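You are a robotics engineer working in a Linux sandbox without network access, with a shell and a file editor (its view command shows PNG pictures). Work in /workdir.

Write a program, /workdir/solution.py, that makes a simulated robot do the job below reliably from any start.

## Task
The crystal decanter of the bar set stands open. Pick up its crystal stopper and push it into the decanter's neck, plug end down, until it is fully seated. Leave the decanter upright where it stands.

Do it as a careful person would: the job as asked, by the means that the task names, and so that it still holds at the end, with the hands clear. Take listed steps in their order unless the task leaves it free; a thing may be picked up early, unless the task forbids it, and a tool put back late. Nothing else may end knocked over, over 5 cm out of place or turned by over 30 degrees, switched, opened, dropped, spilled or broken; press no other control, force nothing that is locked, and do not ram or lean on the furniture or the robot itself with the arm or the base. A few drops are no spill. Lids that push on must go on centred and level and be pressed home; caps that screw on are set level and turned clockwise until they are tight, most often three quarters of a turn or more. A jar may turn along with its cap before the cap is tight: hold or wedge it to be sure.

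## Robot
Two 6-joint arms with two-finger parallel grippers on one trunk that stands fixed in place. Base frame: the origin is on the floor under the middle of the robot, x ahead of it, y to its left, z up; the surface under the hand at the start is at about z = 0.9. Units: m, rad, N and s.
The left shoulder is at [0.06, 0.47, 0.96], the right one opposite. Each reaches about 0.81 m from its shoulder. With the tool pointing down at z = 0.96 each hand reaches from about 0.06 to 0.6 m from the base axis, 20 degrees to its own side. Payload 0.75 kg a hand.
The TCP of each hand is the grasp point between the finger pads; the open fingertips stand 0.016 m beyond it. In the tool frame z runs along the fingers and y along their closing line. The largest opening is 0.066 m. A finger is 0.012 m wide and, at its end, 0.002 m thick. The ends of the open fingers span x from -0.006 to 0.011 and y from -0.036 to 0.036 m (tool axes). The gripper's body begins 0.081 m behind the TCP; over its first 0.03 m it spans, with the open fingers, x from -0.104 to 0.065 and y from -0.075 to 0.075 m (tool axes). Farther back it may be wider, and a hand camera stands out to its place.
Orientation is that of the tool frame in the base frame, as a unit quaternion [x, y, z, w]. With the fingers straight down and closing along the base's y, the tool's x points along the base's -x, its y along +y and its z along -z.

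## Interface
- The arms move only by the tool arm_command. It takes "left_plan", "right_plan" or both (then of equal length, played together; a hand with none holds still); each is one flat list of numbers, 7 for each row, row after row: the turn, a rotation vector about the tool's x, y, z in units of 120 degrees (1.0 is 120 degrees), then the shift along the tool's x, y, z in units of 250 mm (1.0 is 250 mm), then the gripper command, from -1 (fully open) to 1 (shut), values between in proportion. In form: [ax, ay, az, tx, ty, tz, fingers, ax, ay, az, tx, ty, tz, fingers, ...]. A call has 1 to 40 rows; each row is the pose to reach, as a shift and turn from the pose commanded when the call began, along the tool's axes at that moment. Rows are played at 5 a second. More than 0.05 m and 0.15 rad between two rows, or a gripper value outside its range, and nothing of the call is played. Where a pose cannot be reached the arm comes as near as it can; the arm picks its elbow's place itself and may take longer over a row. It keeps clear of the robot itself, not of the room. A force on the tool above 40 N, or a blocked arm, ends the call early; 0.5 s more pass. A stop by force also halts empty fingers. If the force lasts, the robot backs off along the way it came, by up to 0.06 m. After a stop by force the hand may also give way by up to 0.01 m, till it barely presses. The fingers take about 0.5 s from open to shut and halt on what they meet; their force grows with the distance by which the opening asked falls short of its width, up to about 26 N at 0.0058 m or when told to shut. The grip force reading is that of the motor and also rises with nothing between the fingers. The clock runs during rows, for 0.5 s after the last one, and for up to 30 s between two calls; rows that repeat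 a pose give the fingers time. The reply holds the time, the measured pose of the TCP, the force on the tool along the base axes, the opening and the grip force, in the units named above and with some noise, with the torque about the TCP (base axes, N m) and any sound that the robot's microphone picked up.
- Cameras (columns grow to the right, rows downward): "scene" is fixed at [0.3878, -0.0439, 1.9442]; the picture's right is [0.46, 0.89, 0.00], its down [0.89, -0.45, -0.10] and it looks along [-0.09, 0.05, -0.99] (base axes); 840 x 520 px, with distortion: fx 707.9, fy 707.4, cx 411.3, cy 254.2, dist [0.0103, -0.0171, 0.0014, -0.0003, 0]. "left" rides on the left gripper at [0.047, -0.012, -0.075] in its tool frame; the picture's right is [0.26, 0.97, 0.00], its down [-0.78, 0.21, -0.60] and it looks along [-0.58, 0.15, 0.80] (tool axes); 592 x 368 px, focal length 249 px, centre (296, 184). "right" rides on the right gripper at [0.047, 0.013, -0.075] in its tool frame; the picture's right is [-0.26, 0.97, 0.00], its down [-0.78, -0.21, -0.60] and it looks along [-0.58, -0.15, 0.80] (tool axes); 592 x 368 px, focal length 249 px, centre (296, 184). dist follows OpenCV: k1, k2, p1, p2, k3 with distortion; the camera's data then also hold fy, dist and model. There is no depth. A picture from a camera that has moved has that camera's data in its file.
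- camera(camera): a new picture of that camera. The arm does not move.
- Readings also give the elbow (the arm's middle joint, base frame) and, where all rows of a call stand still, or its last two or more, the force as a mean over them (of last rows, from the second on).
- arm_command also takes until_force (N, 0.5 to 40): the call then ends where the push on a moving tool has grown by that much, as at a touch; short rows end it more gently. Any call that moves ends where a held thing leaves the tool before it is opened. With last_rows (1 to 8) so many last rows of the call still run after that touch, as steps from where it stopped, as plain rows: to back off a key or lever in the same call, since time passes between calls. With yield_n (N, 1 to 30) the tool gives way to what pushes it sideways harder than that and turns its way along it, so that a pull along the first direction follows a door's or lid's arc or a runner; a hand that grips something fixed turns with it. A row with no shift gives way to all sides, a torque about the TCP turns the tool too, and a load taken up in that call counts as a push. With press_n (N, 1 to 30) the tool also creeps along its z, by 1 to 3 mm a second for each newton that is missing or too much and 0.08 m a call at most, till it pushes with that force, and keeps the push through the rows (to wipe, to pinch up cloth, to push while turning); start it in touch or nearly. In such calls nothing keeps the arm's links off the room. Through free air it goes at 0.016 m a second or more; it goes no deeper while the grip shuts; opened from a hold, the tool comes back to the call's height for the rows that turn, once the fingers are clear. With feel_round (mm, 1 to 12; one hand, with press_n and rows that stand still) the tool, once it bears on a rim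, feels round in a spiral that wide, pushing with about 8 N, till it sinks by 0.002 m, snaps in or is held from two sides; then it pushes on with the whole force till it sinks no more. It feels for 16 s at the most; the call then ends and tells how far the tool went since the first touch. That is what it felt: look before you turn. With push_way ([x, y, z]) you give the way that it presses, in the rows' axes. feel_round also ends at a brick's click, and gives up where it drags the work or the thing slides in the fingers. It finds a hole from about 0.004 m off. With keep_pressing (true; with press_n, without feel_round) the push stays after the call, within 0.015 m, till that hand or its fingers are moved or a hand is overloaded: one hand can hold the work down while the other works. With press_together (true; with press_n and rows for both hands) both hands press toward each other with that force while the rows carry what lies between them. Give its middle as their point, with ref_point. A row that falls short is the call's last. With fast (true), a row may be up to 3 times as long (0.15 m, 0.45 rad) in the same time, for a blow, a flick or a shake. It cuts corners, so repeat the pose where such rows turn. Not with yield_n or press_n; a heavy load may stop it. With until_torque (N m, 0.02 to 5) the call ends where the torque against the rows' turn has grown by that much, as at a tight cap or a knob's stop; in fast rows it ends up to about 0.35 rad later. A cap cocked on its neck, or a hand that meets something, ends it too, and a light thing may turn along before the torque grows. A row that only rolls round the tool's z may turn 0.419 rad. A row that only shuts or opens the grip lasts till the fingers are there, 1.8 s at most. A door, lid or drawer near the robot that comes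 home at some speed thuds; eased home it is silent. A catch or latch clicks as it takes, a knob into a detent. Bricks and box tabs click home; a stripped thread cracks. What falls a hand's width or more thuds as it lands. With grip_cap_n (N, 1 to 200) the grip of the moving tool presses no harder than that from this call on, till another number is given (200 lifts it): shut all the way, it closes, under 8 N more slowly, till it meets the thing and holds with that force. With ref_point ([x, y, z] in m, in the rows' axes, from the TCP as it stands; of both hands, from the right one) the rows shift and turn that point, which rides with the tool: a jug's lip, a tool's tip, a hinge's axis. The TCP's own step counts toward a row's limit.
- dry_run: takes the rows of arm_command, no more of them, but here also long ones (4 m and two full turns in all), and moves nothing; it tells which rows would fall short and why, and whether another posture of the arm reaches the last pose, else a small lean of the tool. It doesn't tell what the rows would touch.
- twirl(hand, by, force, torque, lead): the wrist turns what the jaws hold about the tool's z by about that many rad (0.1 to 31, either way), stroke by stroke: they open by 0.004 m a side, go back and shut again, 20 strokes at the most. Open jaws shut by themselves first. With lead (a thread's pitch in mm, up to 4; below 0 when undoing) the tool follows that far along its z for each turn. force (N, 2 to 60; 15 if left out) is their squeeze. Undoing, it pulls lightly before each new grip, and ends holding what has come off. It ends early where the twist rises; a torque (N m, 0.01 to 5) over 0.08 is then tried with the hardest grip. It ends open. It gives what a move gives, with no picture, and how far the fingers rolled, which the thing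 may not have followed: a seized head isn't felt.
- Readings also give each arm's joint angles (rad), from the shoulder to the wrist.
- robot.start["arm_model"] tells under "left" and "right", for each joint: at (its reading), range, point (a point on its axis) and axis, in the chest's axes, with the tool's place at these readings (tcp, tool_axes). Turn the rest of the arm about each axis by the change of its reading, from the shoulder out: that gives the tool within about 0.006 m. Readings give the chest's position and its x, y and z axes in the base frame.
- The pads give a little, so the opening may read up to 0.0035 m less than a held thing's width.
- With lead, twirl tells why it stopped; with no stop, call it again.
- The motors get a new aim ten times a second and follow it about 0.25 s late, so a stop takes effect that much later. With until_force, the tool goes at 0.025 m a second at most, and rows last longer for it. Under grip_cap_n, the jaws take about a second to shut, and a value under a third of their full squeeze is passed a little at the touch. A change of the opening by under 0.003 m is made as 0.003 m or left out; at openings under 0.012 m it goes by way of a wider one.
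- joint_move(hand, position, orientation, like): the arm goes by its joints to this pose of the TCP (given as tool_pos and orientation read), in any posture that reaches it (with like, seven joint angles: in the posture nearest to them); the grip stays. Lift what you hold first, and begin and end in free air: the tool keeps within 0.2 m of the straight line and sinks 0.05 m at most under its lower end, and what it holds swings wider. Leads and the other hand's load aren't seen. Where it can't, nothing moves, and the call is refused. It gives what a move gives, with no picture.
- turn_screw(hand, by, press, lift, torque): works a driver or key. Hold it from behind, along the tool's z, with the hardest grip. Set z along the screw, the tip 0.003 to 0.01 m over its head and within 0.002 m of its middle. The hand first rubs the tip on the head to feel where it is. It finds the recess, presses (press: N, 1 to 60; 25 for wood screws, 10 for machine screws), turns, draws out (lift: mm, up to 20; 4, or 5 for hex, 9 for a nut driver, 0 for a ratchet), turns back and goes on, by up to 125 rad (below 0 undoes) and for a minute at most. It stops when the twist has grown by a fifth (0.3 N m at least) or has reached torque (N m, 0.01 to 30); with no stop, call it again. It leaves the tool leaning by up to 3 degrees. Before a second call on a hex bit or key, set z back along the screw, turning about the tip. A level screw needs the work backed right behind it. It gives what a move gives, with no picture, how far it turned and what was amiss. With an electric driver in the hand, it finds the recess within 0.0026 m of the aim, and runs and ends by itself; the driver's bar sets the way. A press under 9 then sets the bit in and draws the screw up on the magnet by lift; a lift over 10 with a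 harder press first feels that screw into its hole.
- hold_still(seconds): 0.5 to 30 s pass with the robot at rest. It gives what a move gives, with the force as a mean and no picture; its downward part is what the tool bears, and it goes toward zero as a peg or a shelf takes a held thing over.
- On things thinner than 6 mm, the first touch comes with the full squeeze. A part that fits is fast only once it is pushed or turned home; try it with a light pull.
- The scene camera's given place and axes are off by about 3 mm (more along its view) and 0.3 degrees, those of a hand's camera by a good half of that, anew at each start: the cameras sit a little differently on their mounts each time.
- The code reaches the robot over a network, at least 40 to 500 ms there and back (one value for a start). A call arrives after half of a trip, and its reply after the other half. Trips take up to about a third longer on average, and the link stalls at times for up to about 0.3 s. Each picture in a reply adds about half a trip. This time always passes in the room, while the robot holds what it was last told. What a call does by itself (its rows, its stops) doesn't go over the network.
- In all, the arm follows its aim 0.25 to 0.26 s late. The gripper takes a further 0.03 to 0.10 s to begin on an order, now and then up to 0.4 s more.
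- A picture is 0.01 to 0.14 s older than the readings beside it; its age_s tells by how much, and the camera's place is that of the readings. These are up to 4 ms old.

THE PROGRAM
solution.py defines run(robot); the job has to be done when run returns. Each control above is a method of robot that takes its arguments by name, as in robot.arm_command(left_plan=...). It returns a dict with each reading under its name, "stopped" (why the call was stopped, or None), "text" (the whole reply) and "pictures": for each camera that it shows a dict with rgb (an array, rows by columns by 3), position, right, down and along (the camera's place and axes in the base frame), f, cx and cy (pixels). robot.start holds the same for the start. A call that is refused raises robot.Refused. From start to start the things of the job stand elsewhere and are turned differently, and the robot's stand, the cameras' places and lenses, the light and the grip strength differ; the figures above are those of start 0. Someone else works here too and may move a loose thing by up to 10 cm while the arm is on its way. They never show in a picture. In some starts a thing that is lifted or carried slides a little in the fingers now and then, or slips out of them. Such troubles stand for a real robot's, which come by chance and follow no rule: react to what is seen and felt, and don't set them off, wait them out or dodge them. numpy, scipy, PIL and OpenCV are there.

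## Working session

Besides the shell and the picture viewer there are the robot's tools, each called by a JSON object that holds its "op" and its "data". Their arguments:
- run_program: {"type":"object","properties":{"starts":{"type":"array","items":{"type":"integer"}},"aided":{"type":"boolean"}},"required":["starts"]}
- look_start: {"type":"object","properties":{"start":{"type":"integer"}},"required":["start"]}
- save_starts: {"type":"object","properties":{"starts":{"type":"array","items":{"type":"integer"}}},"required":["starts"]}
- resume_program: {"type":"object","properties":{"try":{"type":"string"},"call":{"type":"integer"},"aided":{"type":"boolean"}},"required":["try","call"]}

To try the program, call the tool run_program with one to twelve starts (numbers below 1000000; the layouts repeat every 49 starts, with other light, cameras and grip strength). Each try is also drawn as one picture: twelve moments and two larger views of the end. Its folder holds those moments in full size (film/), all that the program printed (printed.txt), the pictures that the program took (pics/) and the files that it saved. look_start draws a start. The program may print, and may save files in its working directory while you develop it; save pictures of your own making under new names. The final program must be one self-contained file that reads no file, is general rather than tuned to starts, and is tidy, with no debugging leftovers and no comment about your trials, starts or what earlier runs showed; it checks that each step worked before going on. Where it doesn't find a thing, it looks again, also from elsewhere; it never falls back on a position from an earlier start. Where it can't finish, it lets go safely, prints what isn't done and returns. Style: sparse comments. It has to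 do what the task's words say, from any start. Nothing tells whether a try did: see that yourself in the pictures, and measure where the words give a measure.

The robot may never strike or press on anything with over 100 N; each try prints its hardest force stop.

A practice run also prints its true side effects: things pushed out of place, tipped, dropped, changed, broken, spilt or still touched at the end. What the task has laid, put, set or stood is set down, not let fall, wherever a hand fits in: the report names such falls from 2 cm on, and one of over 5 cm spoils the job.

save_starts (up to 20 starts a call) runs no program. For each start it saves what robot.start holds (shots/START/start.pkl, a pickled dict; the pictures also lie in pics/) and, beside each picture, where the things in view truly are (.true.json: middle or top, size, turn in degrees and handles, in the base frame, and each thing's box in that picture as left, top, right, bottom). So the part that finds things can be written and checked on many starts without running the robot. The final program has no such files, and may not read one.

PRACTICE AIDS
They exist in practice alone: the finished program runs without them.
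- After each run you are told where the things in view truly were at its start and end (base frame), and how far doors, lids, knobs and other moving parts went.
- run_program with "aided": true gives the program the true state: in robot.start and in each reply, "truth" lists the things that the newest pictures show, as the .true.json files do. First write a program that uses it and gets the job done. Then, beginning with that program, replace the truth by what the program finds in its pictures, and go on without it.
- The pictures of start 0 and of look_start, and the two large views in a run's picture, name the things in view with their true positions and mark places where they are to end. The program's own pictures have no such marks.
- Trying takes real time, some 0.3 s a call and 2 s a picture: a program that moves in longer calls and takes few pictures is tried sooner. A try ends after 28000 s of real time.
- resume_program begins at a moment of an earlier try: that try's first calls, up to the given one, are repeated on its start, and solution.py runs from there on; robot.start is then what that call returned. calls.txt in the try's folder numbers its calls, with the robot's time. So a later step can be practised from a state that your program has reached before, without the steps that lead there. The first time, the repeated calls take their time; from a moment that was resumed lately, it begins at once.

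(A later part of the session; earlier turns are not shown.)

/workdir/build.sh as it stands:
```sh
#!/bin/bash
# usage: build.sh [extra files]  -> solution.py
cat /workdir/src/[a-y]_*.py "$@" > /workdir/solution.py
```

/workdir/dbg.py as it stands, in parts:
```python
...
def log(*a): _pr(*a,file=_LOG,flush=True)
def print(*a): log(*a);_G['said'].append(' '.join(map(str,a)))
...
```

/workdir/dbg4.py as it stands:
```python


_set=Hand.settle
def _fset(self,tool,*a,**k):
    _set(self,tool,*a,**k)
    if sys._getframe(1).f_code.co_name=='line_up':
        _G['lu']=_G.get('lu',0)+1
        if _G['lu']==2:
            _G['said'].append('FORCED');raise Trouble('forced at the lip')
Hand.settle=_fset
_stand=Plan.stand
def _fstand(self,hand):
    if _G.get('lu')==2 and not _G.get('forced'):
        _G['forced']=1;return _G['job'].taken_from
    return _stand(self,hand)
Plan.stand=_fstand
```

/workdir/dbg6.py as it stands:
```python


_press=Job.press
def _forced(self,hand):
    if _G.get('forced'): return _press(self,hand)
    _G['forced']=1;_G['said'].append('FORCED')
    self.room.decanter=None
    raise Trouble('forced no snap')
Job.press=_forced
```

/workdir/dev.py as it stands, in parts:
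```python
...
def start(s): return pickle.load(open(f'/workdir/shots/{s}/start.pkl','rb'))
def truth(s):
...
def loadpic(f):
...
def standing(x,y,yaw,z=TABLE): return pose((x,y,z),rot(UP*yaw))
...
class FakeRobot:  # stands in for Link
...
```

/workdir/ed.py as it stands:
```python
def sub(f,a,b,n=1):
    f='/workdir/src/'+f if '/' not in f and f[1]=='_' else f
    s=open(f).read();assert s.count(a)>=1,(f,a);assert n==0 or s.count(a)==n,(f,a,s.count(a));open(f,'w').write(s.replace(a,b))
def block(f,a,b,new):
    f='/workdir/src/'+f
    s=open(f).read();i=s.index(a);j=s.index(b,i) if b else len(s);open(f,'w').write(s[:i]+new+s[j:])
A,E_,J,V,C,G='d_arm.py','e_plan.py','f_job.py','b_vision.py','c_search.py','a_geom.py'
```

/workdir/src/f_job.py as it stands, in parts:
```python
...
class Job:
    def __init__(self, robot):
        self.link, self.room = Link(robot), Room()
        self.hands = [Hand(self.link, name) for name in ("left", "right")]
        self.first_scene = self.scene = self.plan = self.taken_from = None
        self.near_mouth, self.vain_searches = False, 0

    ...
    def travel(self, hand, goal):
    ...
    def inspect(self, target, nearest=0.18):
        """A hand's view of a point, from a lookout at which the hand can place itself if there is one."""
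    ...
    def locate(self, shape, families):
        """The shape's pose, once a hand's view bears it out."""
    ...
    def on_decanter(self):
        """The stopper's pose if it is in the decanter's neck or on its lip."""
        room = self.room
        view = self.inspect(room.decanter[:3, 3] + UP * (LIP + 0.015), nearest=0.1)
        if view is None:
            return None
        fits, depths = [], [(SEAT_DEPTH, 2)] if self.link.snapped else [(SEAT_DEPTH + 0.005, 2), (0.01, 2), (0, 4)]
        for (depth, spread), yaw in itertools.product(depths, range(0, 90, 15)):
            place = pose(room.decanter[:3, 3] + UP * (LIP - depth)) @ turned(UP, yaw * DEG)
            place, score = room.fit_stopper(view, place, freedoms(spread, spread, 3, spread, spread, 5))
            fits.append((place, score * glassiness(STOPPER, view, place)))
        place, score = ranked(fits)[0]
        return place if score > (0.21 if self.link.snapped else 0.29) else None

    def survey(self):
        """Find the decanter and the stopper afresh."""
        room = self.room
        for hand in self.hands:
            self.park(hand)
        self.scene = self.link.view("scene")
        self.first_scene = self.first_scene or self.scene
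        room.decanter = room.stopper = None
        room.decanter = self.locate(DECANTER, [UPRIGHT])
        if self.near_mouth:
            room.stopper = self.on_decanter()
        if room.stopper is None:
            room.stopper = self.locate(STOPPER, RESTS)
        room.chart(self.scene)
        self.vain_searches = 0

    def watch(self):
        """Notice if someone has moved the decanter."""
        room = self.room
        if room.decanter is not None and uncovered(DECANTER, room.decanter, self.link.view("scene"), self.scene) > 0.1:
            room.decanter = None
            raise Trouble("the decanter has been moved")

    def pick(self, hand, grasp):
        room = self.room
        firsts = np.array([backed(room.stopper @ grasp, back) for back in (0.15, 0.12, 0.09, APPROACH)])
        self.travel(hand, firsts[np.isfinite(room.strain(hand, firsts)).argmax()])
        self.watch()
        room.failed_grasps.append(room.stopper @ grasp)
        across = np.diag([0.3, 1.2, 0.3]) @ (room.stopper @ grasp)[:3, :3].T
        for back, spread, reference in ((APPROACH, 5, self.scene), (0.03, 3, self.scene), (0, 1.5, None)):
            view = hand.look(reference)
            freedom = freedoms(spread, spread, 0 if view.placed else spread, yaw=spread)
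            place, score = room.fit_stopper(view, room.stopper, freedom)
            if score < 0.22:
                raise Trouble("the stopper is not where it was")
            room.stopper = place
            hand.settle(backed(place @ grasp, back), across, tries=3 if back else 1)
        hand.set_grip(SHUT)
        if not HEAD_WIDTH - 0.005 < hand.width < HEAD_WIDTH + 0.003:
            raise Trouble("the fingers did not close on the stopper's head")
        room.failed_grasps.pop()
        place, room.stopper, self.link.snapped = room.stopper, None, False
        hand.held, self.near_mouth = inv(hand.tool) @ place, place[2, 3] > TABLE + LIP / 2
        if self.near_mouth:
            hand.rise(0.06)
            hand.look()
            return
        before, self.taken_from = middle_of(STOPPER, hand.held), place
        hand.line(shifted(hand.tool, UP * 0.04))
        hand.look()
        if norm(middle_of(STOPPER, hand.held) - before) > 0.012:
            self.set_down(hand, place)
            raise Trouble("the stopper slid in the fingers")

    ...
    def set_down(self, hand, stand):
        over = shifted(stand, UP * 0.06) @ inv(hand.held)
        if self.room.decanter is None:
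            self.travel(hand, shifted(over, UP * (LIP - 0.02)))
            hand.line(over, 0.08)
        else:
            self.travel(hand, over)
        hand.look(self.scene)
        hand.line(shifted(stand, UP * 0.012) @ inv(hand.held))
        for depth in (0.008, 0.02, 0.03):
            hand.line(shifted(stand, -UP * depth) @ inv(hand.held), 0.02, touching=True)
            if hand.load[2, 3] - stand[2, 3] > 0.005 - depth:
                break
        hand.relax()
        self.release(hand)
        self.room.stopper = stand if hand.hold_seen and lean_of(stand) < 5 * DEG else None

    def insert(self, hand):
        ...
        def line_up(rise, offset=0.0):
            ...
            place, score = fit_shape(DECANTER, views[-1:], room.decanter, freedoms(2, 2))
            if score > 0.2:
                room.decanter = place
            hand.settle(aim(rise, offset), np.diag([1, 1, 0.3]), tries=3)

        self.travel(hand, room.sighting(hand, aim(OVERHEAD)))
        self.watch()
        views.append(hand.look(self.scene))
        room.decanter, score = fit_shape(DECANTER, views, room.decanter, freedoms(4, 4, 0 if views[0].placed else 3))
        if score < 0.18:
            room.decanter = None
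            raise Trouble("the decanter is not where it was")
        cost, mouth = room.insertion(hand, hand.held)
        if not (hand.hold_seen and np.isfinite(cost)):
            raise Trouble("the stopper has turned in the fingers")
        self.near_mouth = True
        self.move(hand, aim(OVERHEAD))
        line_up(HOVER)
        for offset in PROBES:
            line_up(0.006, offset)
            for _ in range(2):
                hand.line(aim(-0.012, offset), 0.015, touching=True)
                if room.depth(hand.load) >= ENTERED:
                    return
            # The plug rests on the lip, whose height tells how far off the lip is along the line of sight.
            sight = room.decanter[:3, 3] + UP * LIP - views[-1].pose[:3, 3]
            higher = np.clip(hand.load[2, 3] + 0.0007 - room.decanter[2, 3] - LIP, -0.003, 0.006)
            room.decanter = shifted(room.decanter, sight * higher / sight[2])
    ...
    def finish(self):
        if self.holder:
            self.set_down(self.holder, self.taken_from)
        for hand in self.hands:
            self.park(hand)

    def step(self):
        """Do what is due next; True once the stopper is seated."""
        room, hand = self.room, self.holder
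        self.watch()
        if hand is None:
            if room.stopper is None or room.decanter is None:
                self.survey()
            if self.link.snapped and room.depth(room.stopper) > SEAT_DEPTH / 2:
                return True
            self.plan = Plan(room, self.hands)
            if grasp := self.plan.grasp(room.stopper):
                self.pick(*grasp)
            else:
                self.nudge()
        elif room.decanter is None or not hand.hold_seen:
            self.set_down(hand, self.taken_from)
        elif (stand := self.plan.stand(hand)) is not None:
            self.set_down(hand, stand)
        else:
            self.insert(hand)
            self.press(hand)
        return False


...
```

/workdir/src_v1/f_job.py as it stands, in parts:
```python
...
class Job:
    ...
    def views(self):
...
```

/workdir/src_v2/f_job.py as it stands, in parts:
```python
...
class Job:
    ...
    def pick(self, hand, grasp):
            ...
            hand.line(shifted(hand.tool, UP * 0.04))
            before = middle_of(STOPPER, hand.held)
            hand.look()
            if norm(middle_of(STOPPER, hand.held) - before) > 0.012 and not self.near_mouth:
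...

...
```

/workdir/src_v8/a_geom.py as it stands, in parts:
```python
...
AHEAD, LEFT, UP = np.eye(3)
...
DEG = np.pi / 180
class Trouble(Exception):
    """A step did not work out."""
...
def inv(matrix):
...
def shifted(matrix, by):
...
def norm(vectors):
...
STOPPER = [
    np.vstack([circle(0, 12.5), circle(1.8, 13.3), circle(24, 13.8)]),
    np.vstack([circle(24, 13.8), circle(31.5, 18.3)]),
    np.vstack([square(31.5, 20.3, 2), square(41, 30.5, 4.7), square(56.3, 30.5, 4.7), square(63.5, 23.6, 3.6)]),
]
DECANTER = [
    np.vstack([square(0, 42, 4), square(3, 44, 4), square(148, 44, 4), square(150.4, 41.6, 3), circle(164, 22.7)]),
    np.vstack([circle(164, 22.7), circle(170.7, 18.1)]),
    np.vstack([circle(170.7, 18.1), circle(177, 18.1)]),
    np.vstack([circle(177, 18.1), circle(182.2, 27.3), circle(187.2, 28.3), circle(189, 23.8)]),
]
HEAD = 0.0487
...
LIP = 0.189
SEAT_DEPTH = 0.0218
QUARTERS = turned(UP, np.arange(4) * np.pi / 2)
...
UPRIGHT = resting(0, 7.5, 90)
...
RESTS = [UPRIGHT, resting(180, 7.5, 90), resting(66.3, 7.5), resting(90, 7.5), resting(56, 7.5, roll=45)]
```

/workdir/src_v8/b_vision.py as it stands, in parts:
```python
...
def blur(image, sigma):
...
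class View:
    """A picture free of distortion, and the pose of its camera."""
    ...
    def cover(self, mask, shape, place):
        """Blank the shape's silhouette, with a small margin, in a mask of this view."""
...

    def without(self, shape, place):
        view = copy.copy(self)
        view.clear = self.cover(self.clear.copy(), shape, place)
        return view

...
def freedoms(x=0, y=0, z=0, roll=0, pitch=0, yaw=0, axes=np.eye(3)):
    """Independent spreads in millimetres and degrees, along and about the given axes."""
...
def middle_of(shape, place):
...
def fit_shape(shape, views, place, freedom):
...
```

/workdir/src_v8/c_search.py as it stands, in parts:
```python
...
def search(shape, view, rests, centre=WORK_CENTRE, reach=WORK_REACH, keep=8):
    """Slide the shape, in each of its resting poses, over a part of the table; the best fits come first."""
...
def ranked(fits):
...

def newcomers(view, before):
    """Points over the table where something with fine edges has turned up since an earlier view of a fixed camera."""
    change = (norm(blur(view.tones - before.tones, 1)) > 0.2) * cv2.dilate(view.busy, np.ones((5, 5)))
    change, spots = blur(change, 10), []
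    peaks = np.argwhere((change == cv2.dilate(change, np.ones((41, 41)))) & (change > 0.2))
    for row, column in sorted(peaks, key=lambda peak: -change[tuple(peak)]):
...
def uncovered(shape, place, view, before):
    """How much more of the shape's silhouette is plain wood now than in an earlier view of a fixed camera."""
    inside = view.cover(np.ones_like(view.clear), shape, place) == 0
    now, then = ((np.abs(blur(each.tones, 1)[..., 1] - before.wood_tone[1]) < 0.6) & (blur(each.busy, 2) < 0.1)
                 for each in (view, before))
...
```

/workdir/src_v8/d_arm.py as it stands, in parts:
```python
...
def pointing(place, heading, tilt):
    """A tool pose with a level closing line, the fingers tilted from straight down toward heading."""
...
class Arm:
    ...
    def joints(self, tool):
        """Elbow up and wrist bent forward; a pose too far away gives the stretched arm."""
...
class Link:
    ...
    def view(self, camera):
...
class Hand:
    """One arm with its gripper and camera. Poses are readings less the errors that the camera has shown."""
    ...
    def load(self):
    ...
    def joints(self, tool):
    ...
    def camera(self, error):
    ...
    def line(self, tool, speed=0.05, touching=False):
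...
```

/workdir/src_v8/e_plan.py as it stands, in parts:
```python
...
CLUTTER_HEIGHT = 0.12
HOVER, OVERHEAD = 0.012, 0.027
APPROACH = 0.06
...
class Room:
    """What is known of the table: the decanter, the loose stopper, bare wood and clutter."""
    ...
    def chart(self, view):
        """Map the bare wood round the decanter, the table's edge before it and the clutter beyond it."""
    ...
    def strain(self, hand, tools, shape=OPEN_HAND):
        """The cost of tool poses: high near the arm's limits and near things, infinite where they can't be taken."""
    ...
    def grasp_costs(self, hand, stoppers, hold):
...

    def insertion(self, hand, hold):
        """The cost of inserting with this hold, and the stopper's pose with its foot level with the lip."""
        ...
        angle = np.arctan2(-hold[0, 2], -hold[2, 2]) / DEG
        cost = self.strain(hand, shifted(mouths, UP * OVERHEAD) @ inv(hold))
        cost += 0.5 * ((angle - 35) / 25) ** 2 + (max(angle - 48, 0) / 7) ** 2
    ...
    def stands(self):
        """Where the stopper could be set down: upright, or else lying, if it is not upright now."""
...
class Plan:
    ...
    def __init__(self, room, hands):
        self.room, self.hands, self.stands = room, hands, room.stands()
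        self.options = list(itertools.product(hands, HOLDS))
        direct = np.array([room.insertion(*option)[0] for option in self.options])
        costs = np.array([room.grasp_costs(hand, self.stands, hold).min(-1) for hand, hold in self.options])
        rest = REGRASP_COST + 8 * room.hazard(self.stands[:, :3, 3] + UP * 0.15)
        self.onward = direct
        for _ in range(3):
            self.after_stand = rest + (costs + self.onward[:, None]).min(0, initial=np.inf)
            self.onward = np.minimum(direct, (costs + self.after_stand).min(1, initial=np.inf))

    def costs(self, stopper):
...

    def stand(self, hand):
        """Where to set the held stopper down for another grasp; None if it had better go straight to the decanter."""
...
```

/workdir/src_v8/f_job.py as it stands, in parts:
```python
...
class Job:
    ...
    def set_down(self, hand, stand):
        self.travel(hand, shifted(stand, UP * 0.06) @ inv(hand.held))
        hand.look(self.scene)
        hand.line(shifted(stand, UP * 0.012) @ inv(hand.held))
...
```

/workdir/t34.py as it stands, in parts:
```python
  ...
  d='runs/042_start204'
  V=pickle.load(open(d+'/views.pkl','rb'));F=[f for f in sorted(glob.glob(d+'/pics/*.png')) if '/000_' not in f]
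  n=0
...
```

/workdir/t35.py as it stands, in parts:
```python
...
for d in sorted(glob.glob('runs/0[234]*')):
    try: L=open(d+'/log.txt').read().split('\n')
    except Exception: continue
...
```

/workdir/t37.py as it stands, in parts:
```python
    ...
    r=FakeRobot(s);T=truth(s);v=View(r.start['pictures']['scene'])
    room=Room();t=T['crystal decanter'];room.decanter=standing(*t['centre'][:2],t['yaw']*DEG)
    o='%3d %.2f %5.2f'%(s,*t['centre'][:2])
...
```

```bash
cd /workdir && cat > t38.py <<'EOF'
from dev import *
def changed(shape, place, view, before):
    inside = view.cover(np.ones_like(view.clear), shape, place) == 0
    return [(norm(blur(view.tones - before.tones, s)) > t)[inside].mean() for s,t in ((1,.2),(2,.2),(3,.15))]
for d in sorted(glob.glob('runs/0[34]*')):
    try: V=pickle.load(open(d+'/views.pkl','rb'))
    except Exception: continue
    txt=open(d+'/log.txt').read()
    D=[v['decanter'] for v in V if v['decanter'] is not None]
    if not D or txt.count('== survey')<2 and d[5:8]!='043': continue
    F=sorted(glob.glob(d+'/pics/*_scene.png'));calls=[int(f.split('/')[-1][:3]) for f in F]
    P=shifted(D[-1],UP*(LIP-SEAT_DEPTH));v0=View(loadpic(F[1]))
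    # a survey's picture is the one followed by a hand's lookout: take all
    o=[changed(STOPPER,P,View(loadpic(f)),v0) for f in F[2:]]
    print(d[5:],'seated' if 'is seated' in txt else 'no',' '.join('%d'%(100*x[1]) for x in o[:24]),'| last',np.array(o[-1]))
EOF
python t38.py
```

```text
031_start31 no 0 0 0 0 0 0 | last [0. 0. 0.]
031_start32 seated 0 0 0 0 0 | last [0. 0. 0.]
031_start37 seated 0 | last [0. 0. 0.]
032_start31 seated 0 0 0 0 | last [0. 0. 0.]
032_start41 seated 4 3 | last [0.04 0.03 0.06]
032_start43 seated 69 | last [0.67 0.69 0.75]
032_start7 seated 0 | last [0. 0. 0.]
033_start45 seated 70 | last [0.69 0.71 0.79]
033_start46 seated 71 | last [0.68 0.71 0.78]
033_start48 seated 0 | last [0. 0. 0.]
035_start63 seated 0 0 0 0 0 78 | last [0.74 0.79 0.86]
035_start64 seated 0 0 0 0 0 66 | last [0.65 0.67 0.72]
035_start65 seated 0 0 0 0 0 0 0 0 66 | last [0.64 0.66 0.72]
035_start66 no 0 0 0 0 0 0 0 0 0 0 0 0 0 0 0 0 0 0 0 0 0 0 0 0 | last [0. 0. 0.]
035_start67 seated 0 0 0 0 0 74 | last [0.71 0.75 0.81]
035_start68 seated 0 0 0 0 0 71 | last [0.68 0.71 0.78]
035_start69 seated 0 1 0 0 0 70 | last [0.71 0.71 0.77]
035_start70 seated 0 0 0 0 0 0 0 0 62 | last [0.62 0.63 0.7 ]
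035_start71 seated 0 0 0 0 0 0 0 0 61 | last [0.59 0.62 0.68]
036_start70 seated 0 0 0 0 0 0 0 0 62 | last [0.62 0.63 0.7 ]
036_start72 no 0 0 83 89 89 89 90 90 | last [0.91 0.9  0.94]
036_start76 seated 0 0 0 0 0 0 0 0 0 76 | last [0.73 0.76 0.82]
036_start77 seated 0 0 0 0 0 69 | last [0.66 0.7  0.76]
037_start83 seated 0 0 0 0 0 0 0 0 0 0 0 0 0 0 70 | last [0.67 0.7  0.75]
037_start85 seated 0 0 0 0 0 0 0 0 0 70 | last [0.67 0.7  0.77]
038_start117 seated 0 0 0 71 0 0 0 0 0 0 0 0 0 0 0 0 0 0 0 0 0 0 0 0 | last [0.67 0.7  0.73]
039_start91 seated 0 0 0 0 0 0 0 0 53 62 | last [0.63 0.63 0.7 ]
040_start24680 seated 0 0 0 0 0 0 0 0 0 15 70 | last [0.68 0.7  0.76]
040_start808080 seated 0 0 0 0 0 0 0 0 0 0 61 | last [0.62 0.61 0.67]
042_start204 no 0 0 0 70 69 70 70 70 80 69 70 70 69 70 69 70 70 69 70 70 69 68 68 68 | last [0.67 0.7  0.75]
043_start204 seated 0 0 0 70 70 | last [0.67 0.7  0.76]
043_start224 seated 0 0 0 0 0 0 0 0 0 78 | last [0.75 0.78 0.84]
043_start232 seated 0 0 0 0 0 0 68 | last [0.67 0.68 0.74]
043_start245 seated 0 0 0 0 0 0 0 0 0 0 0 0 0 0 66 | last [0.65 0.66 0.74]
043_start251 seated 0 0 0 76 | last [0.73 0.76 0.81]
043_start255 seated 0 0 0 0 0 0 0 67 | last [0.67 0.68 0.74]
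043_start257 seated 0 0 0 0 0 0 77 | last [0.74 0.78 0.86]
043_start258 seated 0 0 0 67 | last [0.66 0.68 0.73]
043_start264 seated 0 0 0 0 0 0 71 | last [0.69 0.71 0.78]
043_start268 seated 0 0 0 0 0 0 0 0 0 0 0 0 67 67 92 0 66 | last [0.63 0.67 0.72]
043_start284 seated 0 0 0 72 | last [0.69 0.72 0.78]
043_start286 seated 0 0 0 70 | last [0.66 0.71 0.76]
047_start12 seated 0 0 0 0 0 0 0 0 0 0 77 | last [0.74 0.77 0.83]
047_start255 seated 0 0 0 0 0 0 0 67 | last [0.66 0.67 0.74]
047_start268 seated 0 0 0 0 0 0 0 0 0 0 0 66 | last [0.65 0.67 0.73]
047_start3 seated 0 0 0 0 0 0 0 0 0 0 0 0 0 0 0 0 0 0 0 0 0 0 0 0 | last [0.75 0.79 0.86]
047_start30 seated 0 0 0 2 4 0 0 2 5 0 71 | last [0.71 0.72 0.77]
047_start41 no 0 0 0 0 0 0 0 0 0 0 0 0 0 0 0 0 0 0 0 0 0 0 0 0 | last [0. 0. 0.]
047_start72 seated 0 0 0 0 0 0 0 0 0 1 0 0 0 0 0 0 0 0 0 0 1 0 0 0 | last [0.65 0.67 0.73]
047_start88 seated 0 0 0 0 0 0 0 62 | last [0.61 0.63 0.68]
```

```bash
cd /workdir && cat > /tmp/e.py <<'EOF'
from ed import *
sub(V,'''    def without(self, shape, place):
''','''    def silhouette(self, shape, place):
        return self.cover(np.ones_like(self.clear), shape, place) == 0

    def without(self, shape, place):
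''')
sub(C,'''def newcomers(view, before):
    """Points over the table where something with fine edges has turned up since an earlier view of a fixed camera."""
    change = (norm(blur(view.tones - before.tones, 1)) > 0.2) * cv2.dilate(view.busy, np.ones((5, 5)))
    change, spots = blur(change, 10), []
''','''def changes(view, before):
    """Where the view differs from an earlier one of a fixed camera."""
    return norm(blur(view.tones - before.tones, 1)) > 0.2


def newcomers(view, before):
    """Points over the table where something with fine edges has turned up."""
    change, spots = blur(changes(view, before) * cv2.dilate(view.busy, np.ones((5, 5))), 10), []
''')
sub(C,'''    """How much more of the shape's silhouette is plain wood now than in an earlier view of a fixed camera."""
    inside = view.cover(np.ones_like(view.clear), shape, place) == 0
''','''    """How much more of the shape's silhouette is plain wood now than before."""
    inside = view.silhouette(shape, place)
''')
sub(J,'''        self.first_scene = self.scene = self.plan = self.taken_from = None
''','''        self.first_scene = self.open_scene = self.scene = self.plan = self.taken_from = None
''')
sub(J,'''        room = self.room
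        view = self.inspect(room.decanter[:3, 3] + UP * (LIP + 0.015), nearest=0.1)
        if view is None:
''','''        room, scene = self.room, self.link.view("scene")
        seat = scene.silhouette(STOPPER, shifted(room.decanter, UP * (LIP - SEAT_DEPTH)))
        if self.open_scene and changes(scene, self.open_scene)[seat].sum() < 0.3 * seat.sum():
            return None
        view = self.inspect(room.decanter[:3, 3] + UP * (LIP + 0.015), nearest=0.1)
        if view is None:
''')
sub(J,"return place if score > (0.21 if self.link.snapped else 0.29) else None","return place if score > (0.13 if self.link.snapped else 0.22) else None")
sub(J,'''        if self.near_mouth:
            room.stopper = self.on_decanter()
        if room.stopper is None:
            room.stopper = self.locate(STOPPER, RESTS)
''','''        if self.open_scene and (self.near_mouth or self.vain_searches):
            room.stopper = self.on_decanter()
        if room.stopper is None:
            room.stopper, self.open_scene = self.locate(STOPPER, RESTS), self.scene
''')
sub(J,"if self.open_scene and changes(","if changes(")
sub(J,'''            if score < 0.22:
                raise Trouble("the stopper is not where it was")
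''','''            if score < 0.22:
                self.near_mouth = False
                raise Trouble("the stopper is not where it was")
''')
sub(E_,"HOVER, OVERHEAD = 0.012, 0.027","CLOSE, HOVER, OVERHEAD = 0.006, 0.012, 0.027")
sub(E_,"def insertion(self, hand, hold):","def insertion(self, hand, hold, height=CLOSE):")
sub(E_,"cost = self.strain(hand, shifted(mouths, UP * OVERHEAD) @ inv(hold))","cost = self.strain(hand, shifted(mouths, UP * height) @ inv(hold))")
sub(E_,'''        direct = np.array([room.insertion(*option)[0] for option in self.options])
''','''        # Planning for a higher start leaves reach to spare for a hold that comes out a few degrees off.
        direct = np.array([room.insertion(*option, OVERHEAD)[0] for option in self.options])
''')
sub(J,"line_up(0.006, offset)","line_up(CLOSE, offset)")
EOF
PYTHONPATH=. python /tmp/e.py && cat > t37.py <<'EOF'
from dev import *
for s in (1,3,13,14,23,25,28,38,41,48,8,12):
    r=FakeRobot(s);T=truth(s);v=View(r.start['pictures']['scene'])
    room=Room();t=T['crystal decanter'];room.decanter=standing(*t['centre'][:2],t['yaw']*DEG)
    o='%3d %.2f %5.2f'%(s,*t['centre'][:2])
    for n in ('left','right'):
        h=Hand(r,n)
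        for ht in (OVERHEAD,CLOSE):
            A=[(a,room.insertion(h,inv(pointing(UP*HEAD,0,a*DEG)),ht)) for a in range(20,70)]
            a,(c,m)=next(((a,c) for a,c in A if np.isfinite(c[0])),(99,(0,np.eye(4))))
            g=pointing(UP*HEAD,0,a*DEG)
            o+=' | %s from %d (c %.1f; elbow over %.2f hover %.2f) 65: %.1f'%(n[0],a,c,*[h.joints(shifted(m,UP*z)@g)[2] for z in (OVERHEAD,HOVER)],A[45][1][0])
    print(o)
EOF
python t37.py
```

```text
  1 0.37 -0.06 | l from 47 (c 12.0; elbow over 0.80 hover 0.89) 65: 6.7 | l from 44 (c 2.8; elbow over 0.68 hover 0.78) 65: 6.8 | r from 25 (c 8.7; elbow over 0.81 hover 0.91) 65: 6.7 | r from 21 (c 5.8; elbow over 0.64 hover 0.77) 65: 6.8
  3 0.50  0.04 | l from 48 (c 6.3; elbow over 0.81 hover 0.90) 65: 6.7 | l from 45 (c 2.1; elbow over 0.68 hover 0.79) 65: 6.8 | r from 64 (c 8.4; elbow over 0.82 hover 0.90) 65: 7.4 | r from 60 (c 10.0; elbow over 0.68 hover 0.78) 65: 6.9
 13 0.46 -0.02 | l from 51 (c 3.3; elbow over 0.82 hover 0.91) 65: 6.7 | l from 47 (c 12.2; elbow over 0.65 hover 0.76) 65: 6.8 | r from 45 (c 2.2; elbow over 0.83 hover 0.92) 65: 6.7 | r from 41 (c 5.7; elbow over 0.66 hover 0.77) 65: 6.8
 14 0.38 -0.06 | l from 48 (c 13.2; elbow over 0.80 hover 0.89) 65: 6.7 | l from 45 (c 3.0; elbow over 0.67 hover 0.78) 65: 6.8 | r from 28 (c 1.8; elbow over 0.83 hover 0.93) 65: 6.7 | r from 24 (c 1.8; elbow over 0.67 hover 0.79) 65: 6.8
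 23 0.47 -0.02 | l from 54 (c 4.5; elbow over 0.82 hover 0.90) 65: 6.7 | l from 51 (c 2.0; elbow over 0.70 hover 0.80) 65: 6.8 | r from 47 (c 2.2; elbow over 0.83 hover 0.91) 65: 6.7 | r from 43 (c 5.7; elbow over 0.66 hover 0.77) 65: 6.8
 25 0.49 -0.06 | l from 99 (c 0.0; elbow over 0.20 hover 0.20) 65: inf | l from 63 (c 10.5; elbow over 0.69 hover 0.78) 65: 7.2 | r from 43 (c 2.6; elbow over 0.82 hover 0.91) 65: 6.7 | r from 39 (c 6.7; elbow over 0.65 hover 0.77) 65: 6.8
 28 0.46 -0.03 | l from 53 (c 9.5; elbow over 0.81 hover 0.89) 65: 6.7 | l from 50 (c 2.9; elbow over 0.68 hover 0.79) 65: 6.8 | r from 43 (c 1.5; elbow over 0.84 hover 0.92) 65: 6.7 | r from 39 (c 2.9; elbow over 0.67 hover 0.78) 65: 6.8
 38 0.51 -0.08 | l from 99 (c 0.0; elbow over 0.20 hover 0.20) 65: inf | l from 99 (c 0.0; elbow over 0.20 hover 0.20) 65: inf | r from 44 (c 2.5; elbow over 0.82 hover 0.91) 65: 6.7 | r from 40 (c 6.7; elbow over 0.65 hover 0.77) 65: 6.8
 41 0.46 -0.02 | l from 53 (c 2.9; elbow over 0.83 hover 0.91) 65: 6.7 | l from 49 (c 7.1; elbow over 0.66 hover 0.77) 65: 6.8 | r from 45 (c 2.5; elbow over 0.82 hover 0.91) 65: 6.7 | r from 41 (c 6.6; elbow over 0.65 hover 0.77) 65: 6.8
 48 0.45  0.02 | l from 43 (c 1.5; elbow over 0.84 hover 0.92) 65: 6.7 | l from 39 (c 3.0; elbow over 0.67 hover 0.78) 65: 6.8 | r from 50 (c 5.2; elbow over 0.81 hover 0.90) 65: 6.7 | r from 47 (c 2.0; elbow over 0.69 hover 0.79) 65: 6.8
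  8 0.47  0.05 | l from 42 (c 2.0; elbow over 0.83 hover 0.92) 65: 6.7 | l from 38 (c 4.3; elbow over 0.66 hover 0.77) 65: 6.8 | r from 59 (c 5.0; elbow over 0.83 hover 0.91) 65: 6.8 | r from 55 (c 7.0; elbow over 0.67 hover 0.78) 65: 6.8
 12 0.42 -0.06 | l from 54 (c 4.3; elbow over 0.82 hover 0.90) 65: 6.7 | l from 50 (c 16.0; elbow over 0.65 hover 0.76) 65: 6.8 | r from 33 (c 2.2; elbow over 0.83 hover 0.92) 65: 6.7 | r from 29 (c 3.0; elbow over 0.66 hover 0.78) 65: 6.8
```

```bash
cd /workdir && ./build.sh dbg.py dbg6.py
```

```text
(no output)
```

{"op": "run_program", "data": {"starts": [3,41,13,28,14,1,23,48], "aided": true}}

```text
start 3: the program ran to its end; ended at 205 s after 97 calls; force stops 0; side effects: none; picture: runs/048_start3/film.png
truly, at the start (base frame, m): crystal decanter middle [0.503, 0.041, 0.994], turned 45.0 degrees; crystal stopper middle [0.48, 0.2, 0.932], turned -90.0 degrees
truly, at the end (base frame, m): crystal decanter middle [0.503, 0.041, 0.994], turned 45.0 degrees
truly, parts that move: tablet lid turns from 0 (shut) to 126 (open) degrees: 126.5 at the start, 126.5 to 126.5 on the way, 126.5 at the end
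sur; picL; insL; v; FORCED; Trouble: forced no snap.; setL; sur; on_; picL; insL; v; preL; on_; The stopper is seated. | ([0.503, 0.041, 1.099], 0)

start 41: the program ran to its end; ended at 281 s after 119 calls; force stops 0; side effects: none; picture: runs/048_start41/film.png
truly, at the start (base frame, m): crystal decanter middle [0.462, -0.022, 0.994], turned -8.0 degrees; crystal stopper middle [0.43, 0.1, 0.932], turned -90.0 degrees
truly, at the end (base frame, m): crystal decanter middle [0.462, -0.022, 0.994], turned -8.0 degrees
truly, parts that move: tablet lid turns from 0 (shut) to 126 (open) degrees: 126.5 at the start, 126.5 to 126.5 on the way, 126.5 at the end
sur; picL; insL; v; FORCED; Trouble: forced no snap.; setL; sur; on_; picL; Trouble: the stopper slipped out of the fingers.; sur; picL; insL; v; preL; on_; The stopper is seated. | ([0.462, -0.022, 1.099], 0)

start 13: the program ran to its end; ended at 225 s after 106 calls; force stops 0; side effects: none; picture: runs/048_start13/film.png
truly, at the start (base frame, m): crystal decanter middle [0.456, -0.017, 0.994], turned -88.0 degrees; crystal stopper middle [0.43, 0.15, 0.932], turned -90.0 degrees
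truly, at the end (base frame, m): crystal decanter middle [0.456, -0.017, 0.994], turned -89.0 degrees; sticky notes middle [0.585, 0.355, 0.905], turned -108.0 degrees; felt buffing block middle [0.625, 0.465, 0.916], turned -15.0 degrees
truly, parts that move: tablet lid turns from 0 (shut) to 126 (open) degrees: 126.5 at the start, 126.5 to 126.5 on the way, 126.5 at the end
sur; picL; insL; v; FORCED; Trouble: forced no snap.; setL; sur; on_; picL; insL; v; preL; on_; The stopper is seated. | ([0.456, -0.017, 1.099], 0)

start 28: the program ran to its end; ended at 180 s after 94 calls; force stops 0; side effects: none; picture: runs/048_start28/film.png
truly, at the start (base frame, m): crystal decanter middle [0.456, -0.03, 0.994], turned 134.0 degrees; crystal stopper middle [0.43, 0.15, 0.932], turned -90.0 degrees
truly, at the end (base frame, m): crystal decanter middle [0.456, -0.03, 0.994], turned 134.0 degrees
truly, parts that move: tablet lid turns from 0 (shut) to 126 (open) degrees: 126.5 at the start, 126.5 to 126.5 on the way, 126.5 at the end
sur; picL; insL; v; FORCED; Trouble: forced no snap.; setL; sur; on_; picL; insL; v; preL; on_; The stopper is seated. | ([0.456, -0.03, 1.099], 0)

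start 14: the program ran to its end; ended at 192 s after 92 calls; force stops 0; side effects: none; picture: runs/048_start14/film.png
truly, at the start (base frame, m): crystal decanter middle [0.383, -0.056, 0.994], turned -68.0 degrees; crystal stopper middle [0.38, 0.1, 0.932], turned -90.0 degrees; sticky notes middle [0.535, 0.305, 0.905], turned -108.0 degrees; stoneware mug middle [0.632, 0.193, 0.955], turned -90.0 degrees
truly, at the end (base frame, m): crystal decanter middle [0.383, -0.056, 0.994], turned -68.0 degrees; felt buffing block middle [0.575, 0.415, 0.916], turned -15.0 degrees; sticky notes middle [0.535, 0.305, 0.905], turned -108.0 degrees; crystal stopper middle [0.383, -0.056, 1.099], turned -58.0 degrees
truly, parts that move: tablet lid turns from 0 (shut) to 126 (open) degrees: 126.5 at the start, 126.5 to 126.5 on the way, 126.5 at the end
sur; picL; insL; v; FORCED; Trouble: forced no snap.; setL; sur; on_; picL; insL; v; preL; on_; The stopper is seated. | ([0.383, -0.056, 1.099], 0)

start 1: the program ran to its end; ended at 175 s after 91 calls; force stops 0; side effects: none; picture: runs/048_start1/film.png
truly, at the start (base frame, m): crystal decanter middle [0.37, -0.059, 0.994], turned 14.0 degrees; sticky notes middle [0.585, 0.355, 0.905], turned -108.0 degrees; felt buffing block middle [0.625, 0.465, 0.916], turned -15.0 degrees; crystal stopper middle [0.43, 0.15, 0.932], turned -90.0 degrees
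truly, at the end (base frame, m): crystal decanter middle [0.37, -0.059, 0.994], turned 14.0 degrees; crystal stopper middle [0.37, -0.059, 1.099], turned -60.0 degrees; sticky notes middle [0.585, 0.355, 0.905], turned -108.0 degrees; felt buffing block middle [0.625, 0.465, 0.916], turned -15.0 degrees
truly, parts that move: tablet lid turns from 0 (shut) to 126 (open) degrees: 126.5 at the start, 126.5 to 126.5 on the way, 126.5 at the end
sur; picL; insL; v; FORCED; Trouble: forced no snap.; setL; sur; on_; picL; insL; v; preL; on_; The stopper is seated. | ([0.37, -0.059, 1.099], 0)

start 23: the program ran to its end; ended at 295 s after 156 calls; force stops 0; side effects: decanter/cap is still touched; picture: runs/048_start23/film.png
truly, at the start (base frame, m): crystal decanter middle [0.472, -0.02, 0.994], turned 15.0 degrees; crystal stopper middle [0.43, 0.15, 0.932], turned -90.0 degrees
truly, at the end (base frame, m): crystal decanter middle [0.472, -0.02, 0.994], turned 15.0 degrees; crystal stopper middle [0.346, 0.307, 1.167], turned -120.0 degrees; sticky notes middle [0.585, 0.355, 0.905], turned -108.0 degrees; stoneware mug middle [0.682, 0.243, 0.955], turned -90.0 degrees; felt buffing block middle [0.625, 0.465, 0.916], turned -15.0 degrees
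truly, parts that move: tablet lid turns from 0 (shut) to 126 (open) degrees: 126.5 at the start, 126.5 to 126.5 on the way, 126.5 at the end
sur; picL; setL; picR; Trouble: the stopper slipped out of the fingers.; sur; picL; setL; sur; picL; insL; v; FORCED; Trouble: forced no snap.; setL; Trouble: the left arm did not get there (out of reach).; Trouble: the left arm is at the end of its reach.; setL; Trouble: the left arm did not get there (out of reach).; setL; Trouble: the left arm did not get there (out of reach).; Trouble: the left arm did not get there (out of reach).; setL; Trouble: the left arm did not get there (out of reach).; setL; Trouble: the left arm did not get there (out of reach).; setL; Trouble: the left arm did not get there (out of reach).; setL; Trouble: the left arm did not get there (out of reach).; Trouble: the left arm is at the end of its reach.; setL; Trouble: the left arm did not get there (out of reach).; setL; Trouble: the left arm did not get there (out of reach).; Trouble: the left arm is at the end of its reach.; setL; Trouble: the left arm did not get there (out of reach).; setL; Trouble: the left arm did not get there (out of reach).; setL; Trouble: the left arm did not get there (out of reach).; setL; Trouble: the left arm did not get there (out of reach).; setL; Trouble: the left arm did not get there (out of reach).; setL; Trouble: the left arm did not get there (out of reach).; Not done: the stopper is not seated in the decanter. | ([0.473, -0.02, 1.131], 0)

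start 48: the program ran to its end; ended at 204 s after 95 calls; force stops 0; side effects: none; picture: runs/048_start48/film.png
truly, at the start (base frame, m): crystal decanter middle [0.446, 0.021, 0.994], turned 57.0 degrees; crystal stopper middle [0.43, 0.2, 0.932], turned -90.0 degrees
truly, at the end (base frame, m): crystal decanter middle [0.446, 0.021, 0.994], turned 57.0 degrees; sticky notes middle [0.585, 0.405, 0.905], turned -108.0 degrees
truly, parts that move: tablet lid turns from 0 (shut) to 126 (open) degrees: 126.5 at the start, 126.5 to 126.5 on the way, 126.5 at the end
sur; picL; insL; v; FORCED; Trouble: forced no snap.; setL; sur; on_; picL; insL; v; preL; on_; The stopper is seated. | ([0.446, 0.021, 1.099], 0)
```

```bash
cd /workdir && cat > /tmp/e.py <<'EOF'
from ed import *
sub(E_,'''        self.room, self.hands, self.stands = room, hands, room.stands()
''','''        self.room, self.hands, self.stands = room, hands, np.vstack([room.stopper[None], room.stands()])
''')
sub(E_,'''        self.onward = direct
        for _ in range(3):
            self.after_stand = rest + (costs + self.onward[:, None]).min(0, initial=np.inf)
            self.onward = np.minimum(direct, (costs + self.after_stand).min(1, initial=np.inf))
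''','''        self.onward, rest[0] = direct, np.inf
        for _ in range(3):
            self.after_stand = rest + (costs + self.onward[:, None]).min(0)
            self.onward = np.minimum(direct, (costs + self.after_stand).min(1))
''')
block(E_,'''    def stand(self, hand):''',None,'''    def easiest(self, hand, extra):
        """The cost of the best stand for the held stopper, and that stand; where it came from, if none will do."""
        costs = self.room.grasp_costs(hand, self.stands, hand.held) + extra[:, None]
        costs[norm((self.stands - self.room.decanter)[:, :2, 3]) < 0.1] = np.inf
        stand, side = np.unravel_index(costs.argmin(), costs.shape)
        return costs.min(), self.stands[stand] @ QUARTERS[side]

    def refuge(self, hand):
        """Where to put the held stopper away, near to where it came from."""
        return self.easiest(hand, 10 * norm((self.stands - self.stands[0])[:, :3, 3]))[1]

    def stand(self, hand):
        """Where to set the held stopper down for another grasp; None if it had better go straight to the decanter."""
        cost, stand = self.easiest(hand, self.after_stand.clip(0, 99))
        return None if self.room.insertion(hand, hand.held)[0] < cost else stand
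''')
sub(J,'''        self.first_scene = self.open_scene = self.scene = self.plan = self.taken_from = None
        self.near_mouth, self.vain_searches = False, 0
''','''        self.first_scene = self.open_scene = self.scene = self.plan = None
        self.sure_of_decanter, self.near_mouth, self.vain_searches = False, False, 0
''')
sub(J,'''        room.decanter = room.stopper = None
''','''        room.decanter, room.stopper, self.sure_of_decanter = None, None, False
''')
sub(J,'''        room.chart(self.scene)
        self.vain_searches = 0
''','''        room.chart(self.scene)
        self.sure_of_decanter, self.vain_searches = True, 0

    def doubt_decanter(self, reason):
        self.sure_of_decanter = False
        raise Trouble(reason)
''')
block(J,'''    def watch(self):''','''    def pick(''','''    def watch(self):
        """Notice if someone has moved the decanter, and roughly where to."""
        room, scene = self.room, self.link.view("scene")
        if uncovered(DECANTER, room.decanter, scene, self.scene) > 0.1:
            fits = search(DECANTER, scene, UPRIGHT[::2], room.decanter[:2, 3], (0.12, 0.12))
            room.decanter = ranked(fits + [(room.decanter, 0.15)])[0][0]
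            self.doubt_decanter("the decanter has been moved")

''')
sub(J,'''        before, self.taken_from = middle_of(STOPPER, hand.held), place
''','''        before = middle_of(STOPPER, hand.held)
''')
sub(J,'''        over = shifted(stand, UP * 0.06) @ inv(hand.held)
        if self.room.decanter is None:
            self.travel(hand, shifted(over, UP * (LIP - 0.02)))
            hand.line(over, 0.08)
        else:
            self.travel(hand, over)
''','''        self.travel(hand, shifted(stand, UP * 0.06) @ inv(hand.held))
''')
sub(J,'''        room.decanter, score = fit_shape(DECANTER, views, room.decanter, freedoms(4, 4, 0 if views[0].placed else 3))
        if score < 0.18:
            room.decanter = None
            raise Trouble("the decanter is not where it was")
''','''        room.decanter, score = fit_shape(DECANTER, views, room.decanter, freedoms(4, 4, 0 if views[0].placed else 3))
        if score < 0.18:
            self.doubt_decanter("the decanter is not where it was")
''')
sub(J,'''        room.decanter = None
        raise Trouble("the plug did not find the mouth")
''','''        self.doubt_decanter("the plug did not find the mouth")
''')
sub(J,'''            room.decanter = None
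            raise Trouble("the plug did not snap home")
''','''            self.doubt_decanter("the plug did not snap home")
''')
sub(J,"self.set_down(self.holder, self.taken_from)","self.set_down(self.holder, self.plan.refuge(self.holder))")
sub(J,'''        self.watch()
        if hand is None:
            if room.stopper is None or room.decanter is None:
''','''        if self.sure_of_decanter:
            self.watch()
        if hand is None:
            if room.stopper is None or not self.sure_of_decanter:
''')
sub(J,'''        elif room.decanter is None or not hand.hold_seen:
            self.set_down(hand, self.taken_from)
''','''        elif not (self.sure_of_decanter and hand.hold_seen):
            self.set_down(hand, self.plan.refuge(hand))
''')
sub('/workdir/dbg6.py',"""    self.room.decanter=None
    raise Trouble('forced no snap')""","    self.doubt_decanter('forced no snap')")
sub('/workdir/dbg4.py',"_G['job'].taken_from","self.refuge(hand)")
EOF
PYTHONPATH=. python /tmp/e.py && grep -n "taken_from\|decanter is None\|decanter = None\|decanter is not None" src/*.py; sed -n 60,126p src/a_geom.py
```

```text
src/e_plan.py:59:        if self.decanter is not None and self.depth(place) > -0.005:
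src/e_plan.py:66:        if self.decanter is None:
src/e_plan.py:75:        if self.stopper is None and self.decanter is None:
src/e_plan.py:187:        if self.decanter is not None and norm((target - self.decanter[:3, 3])[:2]) > 0.06:
src/f_job.py:104:        room.decanter, room.stopper, self.sure_of_decanter = None, None, False
def shifted(matrix, by):
    return pose(by) @ matrix


def twist(step, centre):
    """The motion that turns by step[3:] about centre and shifts by step[:3]."""
    turn = rot(step[3:])
    return pose(centre - turn @ centre + step[:3], turn)


def backed(tool, by):
    return tool @ pose(-UP * by)


def lean_of(matrix):
    return np.arccos(np.clip(matrix[..., 2, 2], -1, 1))


def norm(vectors):
    return np.linalg.norm(vectors, axis=-1)


def combinations(*ranges):
    return np.array(list(itertools.product(*ranges))).T


def circle(z, radius):
    angles = np.arange(24) * np.pi / 12
    return np.c_[radius * np.cos(angles), radius * np.sin(angles), np.full(24, z)] * MM


def square(z, half, chamfer):
    corner = np.array([[half, half - chamfer, z], [half - chamfer, half, z]]) * MM
    return np.vstack([corner @ rot(UP * k * np.pi / 2).T for k in range(4)])


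# Convex parts, with the origin in the middle of the foot.
STOPPER = [
    np.vstack([circle(0, 12.5), circle(1.8, 13.3), circle(24, 13.8)]),
    np.vstack([circle(24, 13.8), circle(31.5, 18.3)]),
    np.vstack([square(31.5, 20.3, 2), square(41, 30.5, 4.7), square(56.3, 30.5, 4.7), square(63.5, 23.6, 3.6)]),
]
DECANTER = [
    np.vstack([square(0, 42, 4), square(3, 44, 4), square(148, 44, 4), square(150.4, 41.6, 3), circle(164, 22.7)]),
    np.vstack([circle(164, 22.7), circle(170.7, 18.1)]),
    np.vstack([circle(170.7, 18.1), circle(177, 18.1)]),
    np.vstack([circle(177, 18.1), circle(182.2, 27.3), circle(187.2, 28.3), circle(189, 23.8)]),
]
HEAD = 0.0487
HEAD_WIDTH = 0.061
LIP = 0.189
SEAT_DEPTH = 0.0218
QUARTERS = turned(UP, np.arange(4) * np.pi / 2)
# The outline of an open finger as the hand's camera sees it, in the tool frame.
FINGER = np.array([[11.6, 54.3, -10], [8.5, 33.6, 17.5], [-2.4, 33.5, 18.6], [-18.4, 37.7, -30]]) * MM


def resting(lean, step, span=360, roll=0):
    """Poses on the table with this lean, every step degrees of yaw, the middle of the head over the origin."""
    place = turned(LEFT, lean * DEG) @ turned(UP, roll * DEG) @ pose(-UP * HEAD)
    place = shifted(place, UP * (TABLE - apply(place, np.vstack(STOPPER))[:, 2].min()))
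    return turned(UP, np.arange(0, span, step) * DEG) @ place


UPRIGHT = resting(0, 7.5, 90)
# Upright; on its top; on the plug and an edge of the head; on a side of the head; on the plug and a corner.
RESTS = [UPRIGHT, resting(180, 7.5, 90), resting(66.3, 7.5), resting(90, 7.5), resting(56, 7.5, roll=45)]
```

```bash
cd /workdir && python t26.py new 2>&1 | cut -c1-110 | head -52; ./build.sh dbg.py dbg6.py
```

```text
0  | l tilt 25 ease 0.77 -> (0.37 0.09 L0) tilt 25 | r tilt 35 ease 0.55 => tilt 35 cost 0.2 elbow 1.20
1  | l tilt 50 ease 0.73 => tilt 50 cost 0.5 elbow 0.99
2  | l tilt 30 ease 0.63 -> (0.46 0.06 L0) tilt 30 | r tilt 40 ease 0.35 => tilt 40 cost 0.2 elbow 1.17
3  | l tilt 50 ease 0.44 => tilt 50 cost 0.5 elbow 0.96
4  | l tilt 45 ease 0.65 => tilt 45 cost 0.3 elbow 0.98
5  | l tilt 45 ease 0.72 => tilt 45 cost 0.3 elbow 1.07
6  | l tilt 15 ease 0.61 -> (0.34 0.33 L0) tilt 15 | l tilt 40 ease 0.53 => tilt 40 cost 0.2 elbow 1.03
7  | l tilt 25 ease 0.69 -> (0.37 0.12 L0) tilt 25 | r tilt 40 ease 0.40 => tilt 40 cost 0.2 elbow 1.21
8  | l tilt 45 ease 0.73 => tilt 45 cost 0.3 elbow 1.01
9  | l tilt 45 ease 0.68 => tilt 45 cost 0.3 elbow 1.11
10  | l tilt 55 ease 0.68 => tilt 55 cost 1.5 elbow 0.99
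11  | l tilt 30 ease 0.63 -> (0.43 0.09 L0) tilt 30 | r tilt 45 ease 0.39 => tilt 45 cost 0.3 elbow 1.17
12  | l tilt 55 ease 0.75 => tilt 55 cost 1.6 elbow 0.93
13  | l tilt 55 ease 0.61 => tilt 55 cost 1.5 elbow 1.01
14  | l tilt 50 ease 0.59 => tilt 50 cost 0.5 elbow 0.95
15  | l tilt 45 ease 0.68 => tilt 45 cost 0.3 elbow 1.08
16  | l tilt 25 ease 0.77 -> (0.40 0.09 L0) tilt 25 | r tilt 40 ease 0.54 => tilt 40 cost 0.2 elbow 1.23
17  | l tilt 30 ease 0.71 => tilt 30 cost 0.2 elbow 1.09
18  | l tilt 50 ease 0.51 => tilt 50 cost 0.5 elbow 1.06
19  | l tilt 25 ease 0.69 -> (0.40 0.12 L0) tilt 25 | r tilt 50 ease 0.35 => tilt 50 cost 0.4 elbow 1.38
20  | l tilt 45 ease 0.73 => tilt 45 cost 0.3 elbow 1.07
21  | l tilt 25 ease 0.69 -> (0.37 0.09 L0) tilt 25 | r tilt 40 ease 0.52 => tilt 40 cost 0.2 elbow 1.18
22  | l tilt 25 ease 0.77 -> (0.40 0.09 L0) tilt 25 | r tilt 40 ease 0.39 => tilt 40 cost 0.2 elbow 1.44
23  | l tilt 55 ease 0.75 => tilt 55 cost 1.6 elbow 0.93
24  | l tilt 25 ease 0.72 -> (0.40 0.12 L0) tilt 25 | r tilt 45 ease 0.44 => tilt 45 cost 0.3 elbow 1.16
25  | l tilt 30 ease 0.71 -> (0.43 0.12 L0) tilt 30 | r tilt 50 ease 0.38 => tilt 50 cost 0.4 elbow 1.08
26  | l tilt 45 ease 0.68 => tilt 45 cost 0.3 elbow 1.03
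27  | l tilt 30 ease 0.72 -> (0.43 0.06 L0) tilt 30 | r tilt 40 ease 0.53 => tilt 40 cost 0.2 elbow 1.36
28  | l tilt 55 ease 0.75 => tilt 55 cost 1.6 elbow 0.95
29  | l tilt 45 ease 0.79 => tilt 45 cost 0.3 elbow 1.13
30  | l tilt 30 ease 0.63 -> (0.43 0.09 L0) tilt 30 | r tilt 45 ease 0.40 => tilt 45 cost 0.3 elbow 1.18
31  | l tilt 30 ease 0.71 -> (0.49 0.03 L0) tilt 30 | r tilt 40 ease 0.49 => tilt 40 cost 0.2 elbow 1.18
32  | r tilt 50 ease 0.29 => tilt 50 cost 0.4 elbow 1.44
33  | l tilt 25 ease 0.76 -> (0.37 0.09 L0) tilt 25 | r tilt 35 ease 0.55 => tilt 35 cost 0.2 elbow 1.56
34  | l tilt 25 ease 0.77 -> (0.40 0.12 L0) tilt 25 | r tilt 50 ease 0.35 => tilt 50 cost 0.4 elbow 1.41
35  | l tilt 25 ease 0.76 -> (0.37 0.09 L0) tilt 25 | r tilt 35 ease 0.55 => tilt 35 cost 0.2 elbow 1.50
36  | l tilt 25 ease 0.76 -> (0.37 0.09 L0) tilt 25 | r tilt 40 ease 0.52 => tilt 40 cost 0.2 elbow 1.59
37  | l tilt 45 ease 0.84 => tilt 45 cost 0.3 elbow 0.97
38  | l tilt 30 ease 0.72 -> (0.46 0.09 L0) tilt 30 | r tilt 50 ease 0.37 => tilt 50 cost 0.5 elbow 1.06
39  | l tilt 15 ease 0.56 -> (0.55 0.18 L0) tilt 15 | l tilt 30 ease 0.73 => tilt 30 cost 0.2 elbow 1.11
40  | l tilt 30 ease 0.80 -> (0.40 0.06 L0) tilt 30 | r tilt 40 ease 0.46 => tilt 40 cost 0.2 elbow 1.52
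41  | l tilt 55 ease 0.68 => tilt 55 cost 1.5 elbow 0.97
42  | l tilt 25 ease 0.69 -> (0.37 0.09 L0) tilt 25 | r tilt 35 ease 0.55 => tilt 35 cost 0.2 elbow 1.35
43  | l tilt 30 ease 0.80 -> (0.40 0.09 L0) tilt 30 | r tilt 40 ease 0.39 => tilt 40 cost 0.2 elbow 1.17
44  | l tilt 30 ease 0.71 -> (0.43 0.09 L0) tilt 30 | r tilt 45 ease 0.40 => tilt 45 cost 0.3 elbow 1.26
45  | r tilt 40 ease 0.40 => tilt 40 cost 0.2 elbow 1.72
46  | l tilt 45 ease 0.73 => tilt 45 cost 0.3 elbow 1.02
47  | l tilt 25 ease 0.76 -> (0.37 0.09 L0) tilt 25 | r tilt 40 ease 0.53 => tilt 40 cost 0.2 elbow 1.39
48  | l tilt 45 ease 0.50 => tilt 45 cost 0.3 elbow 0.99
```

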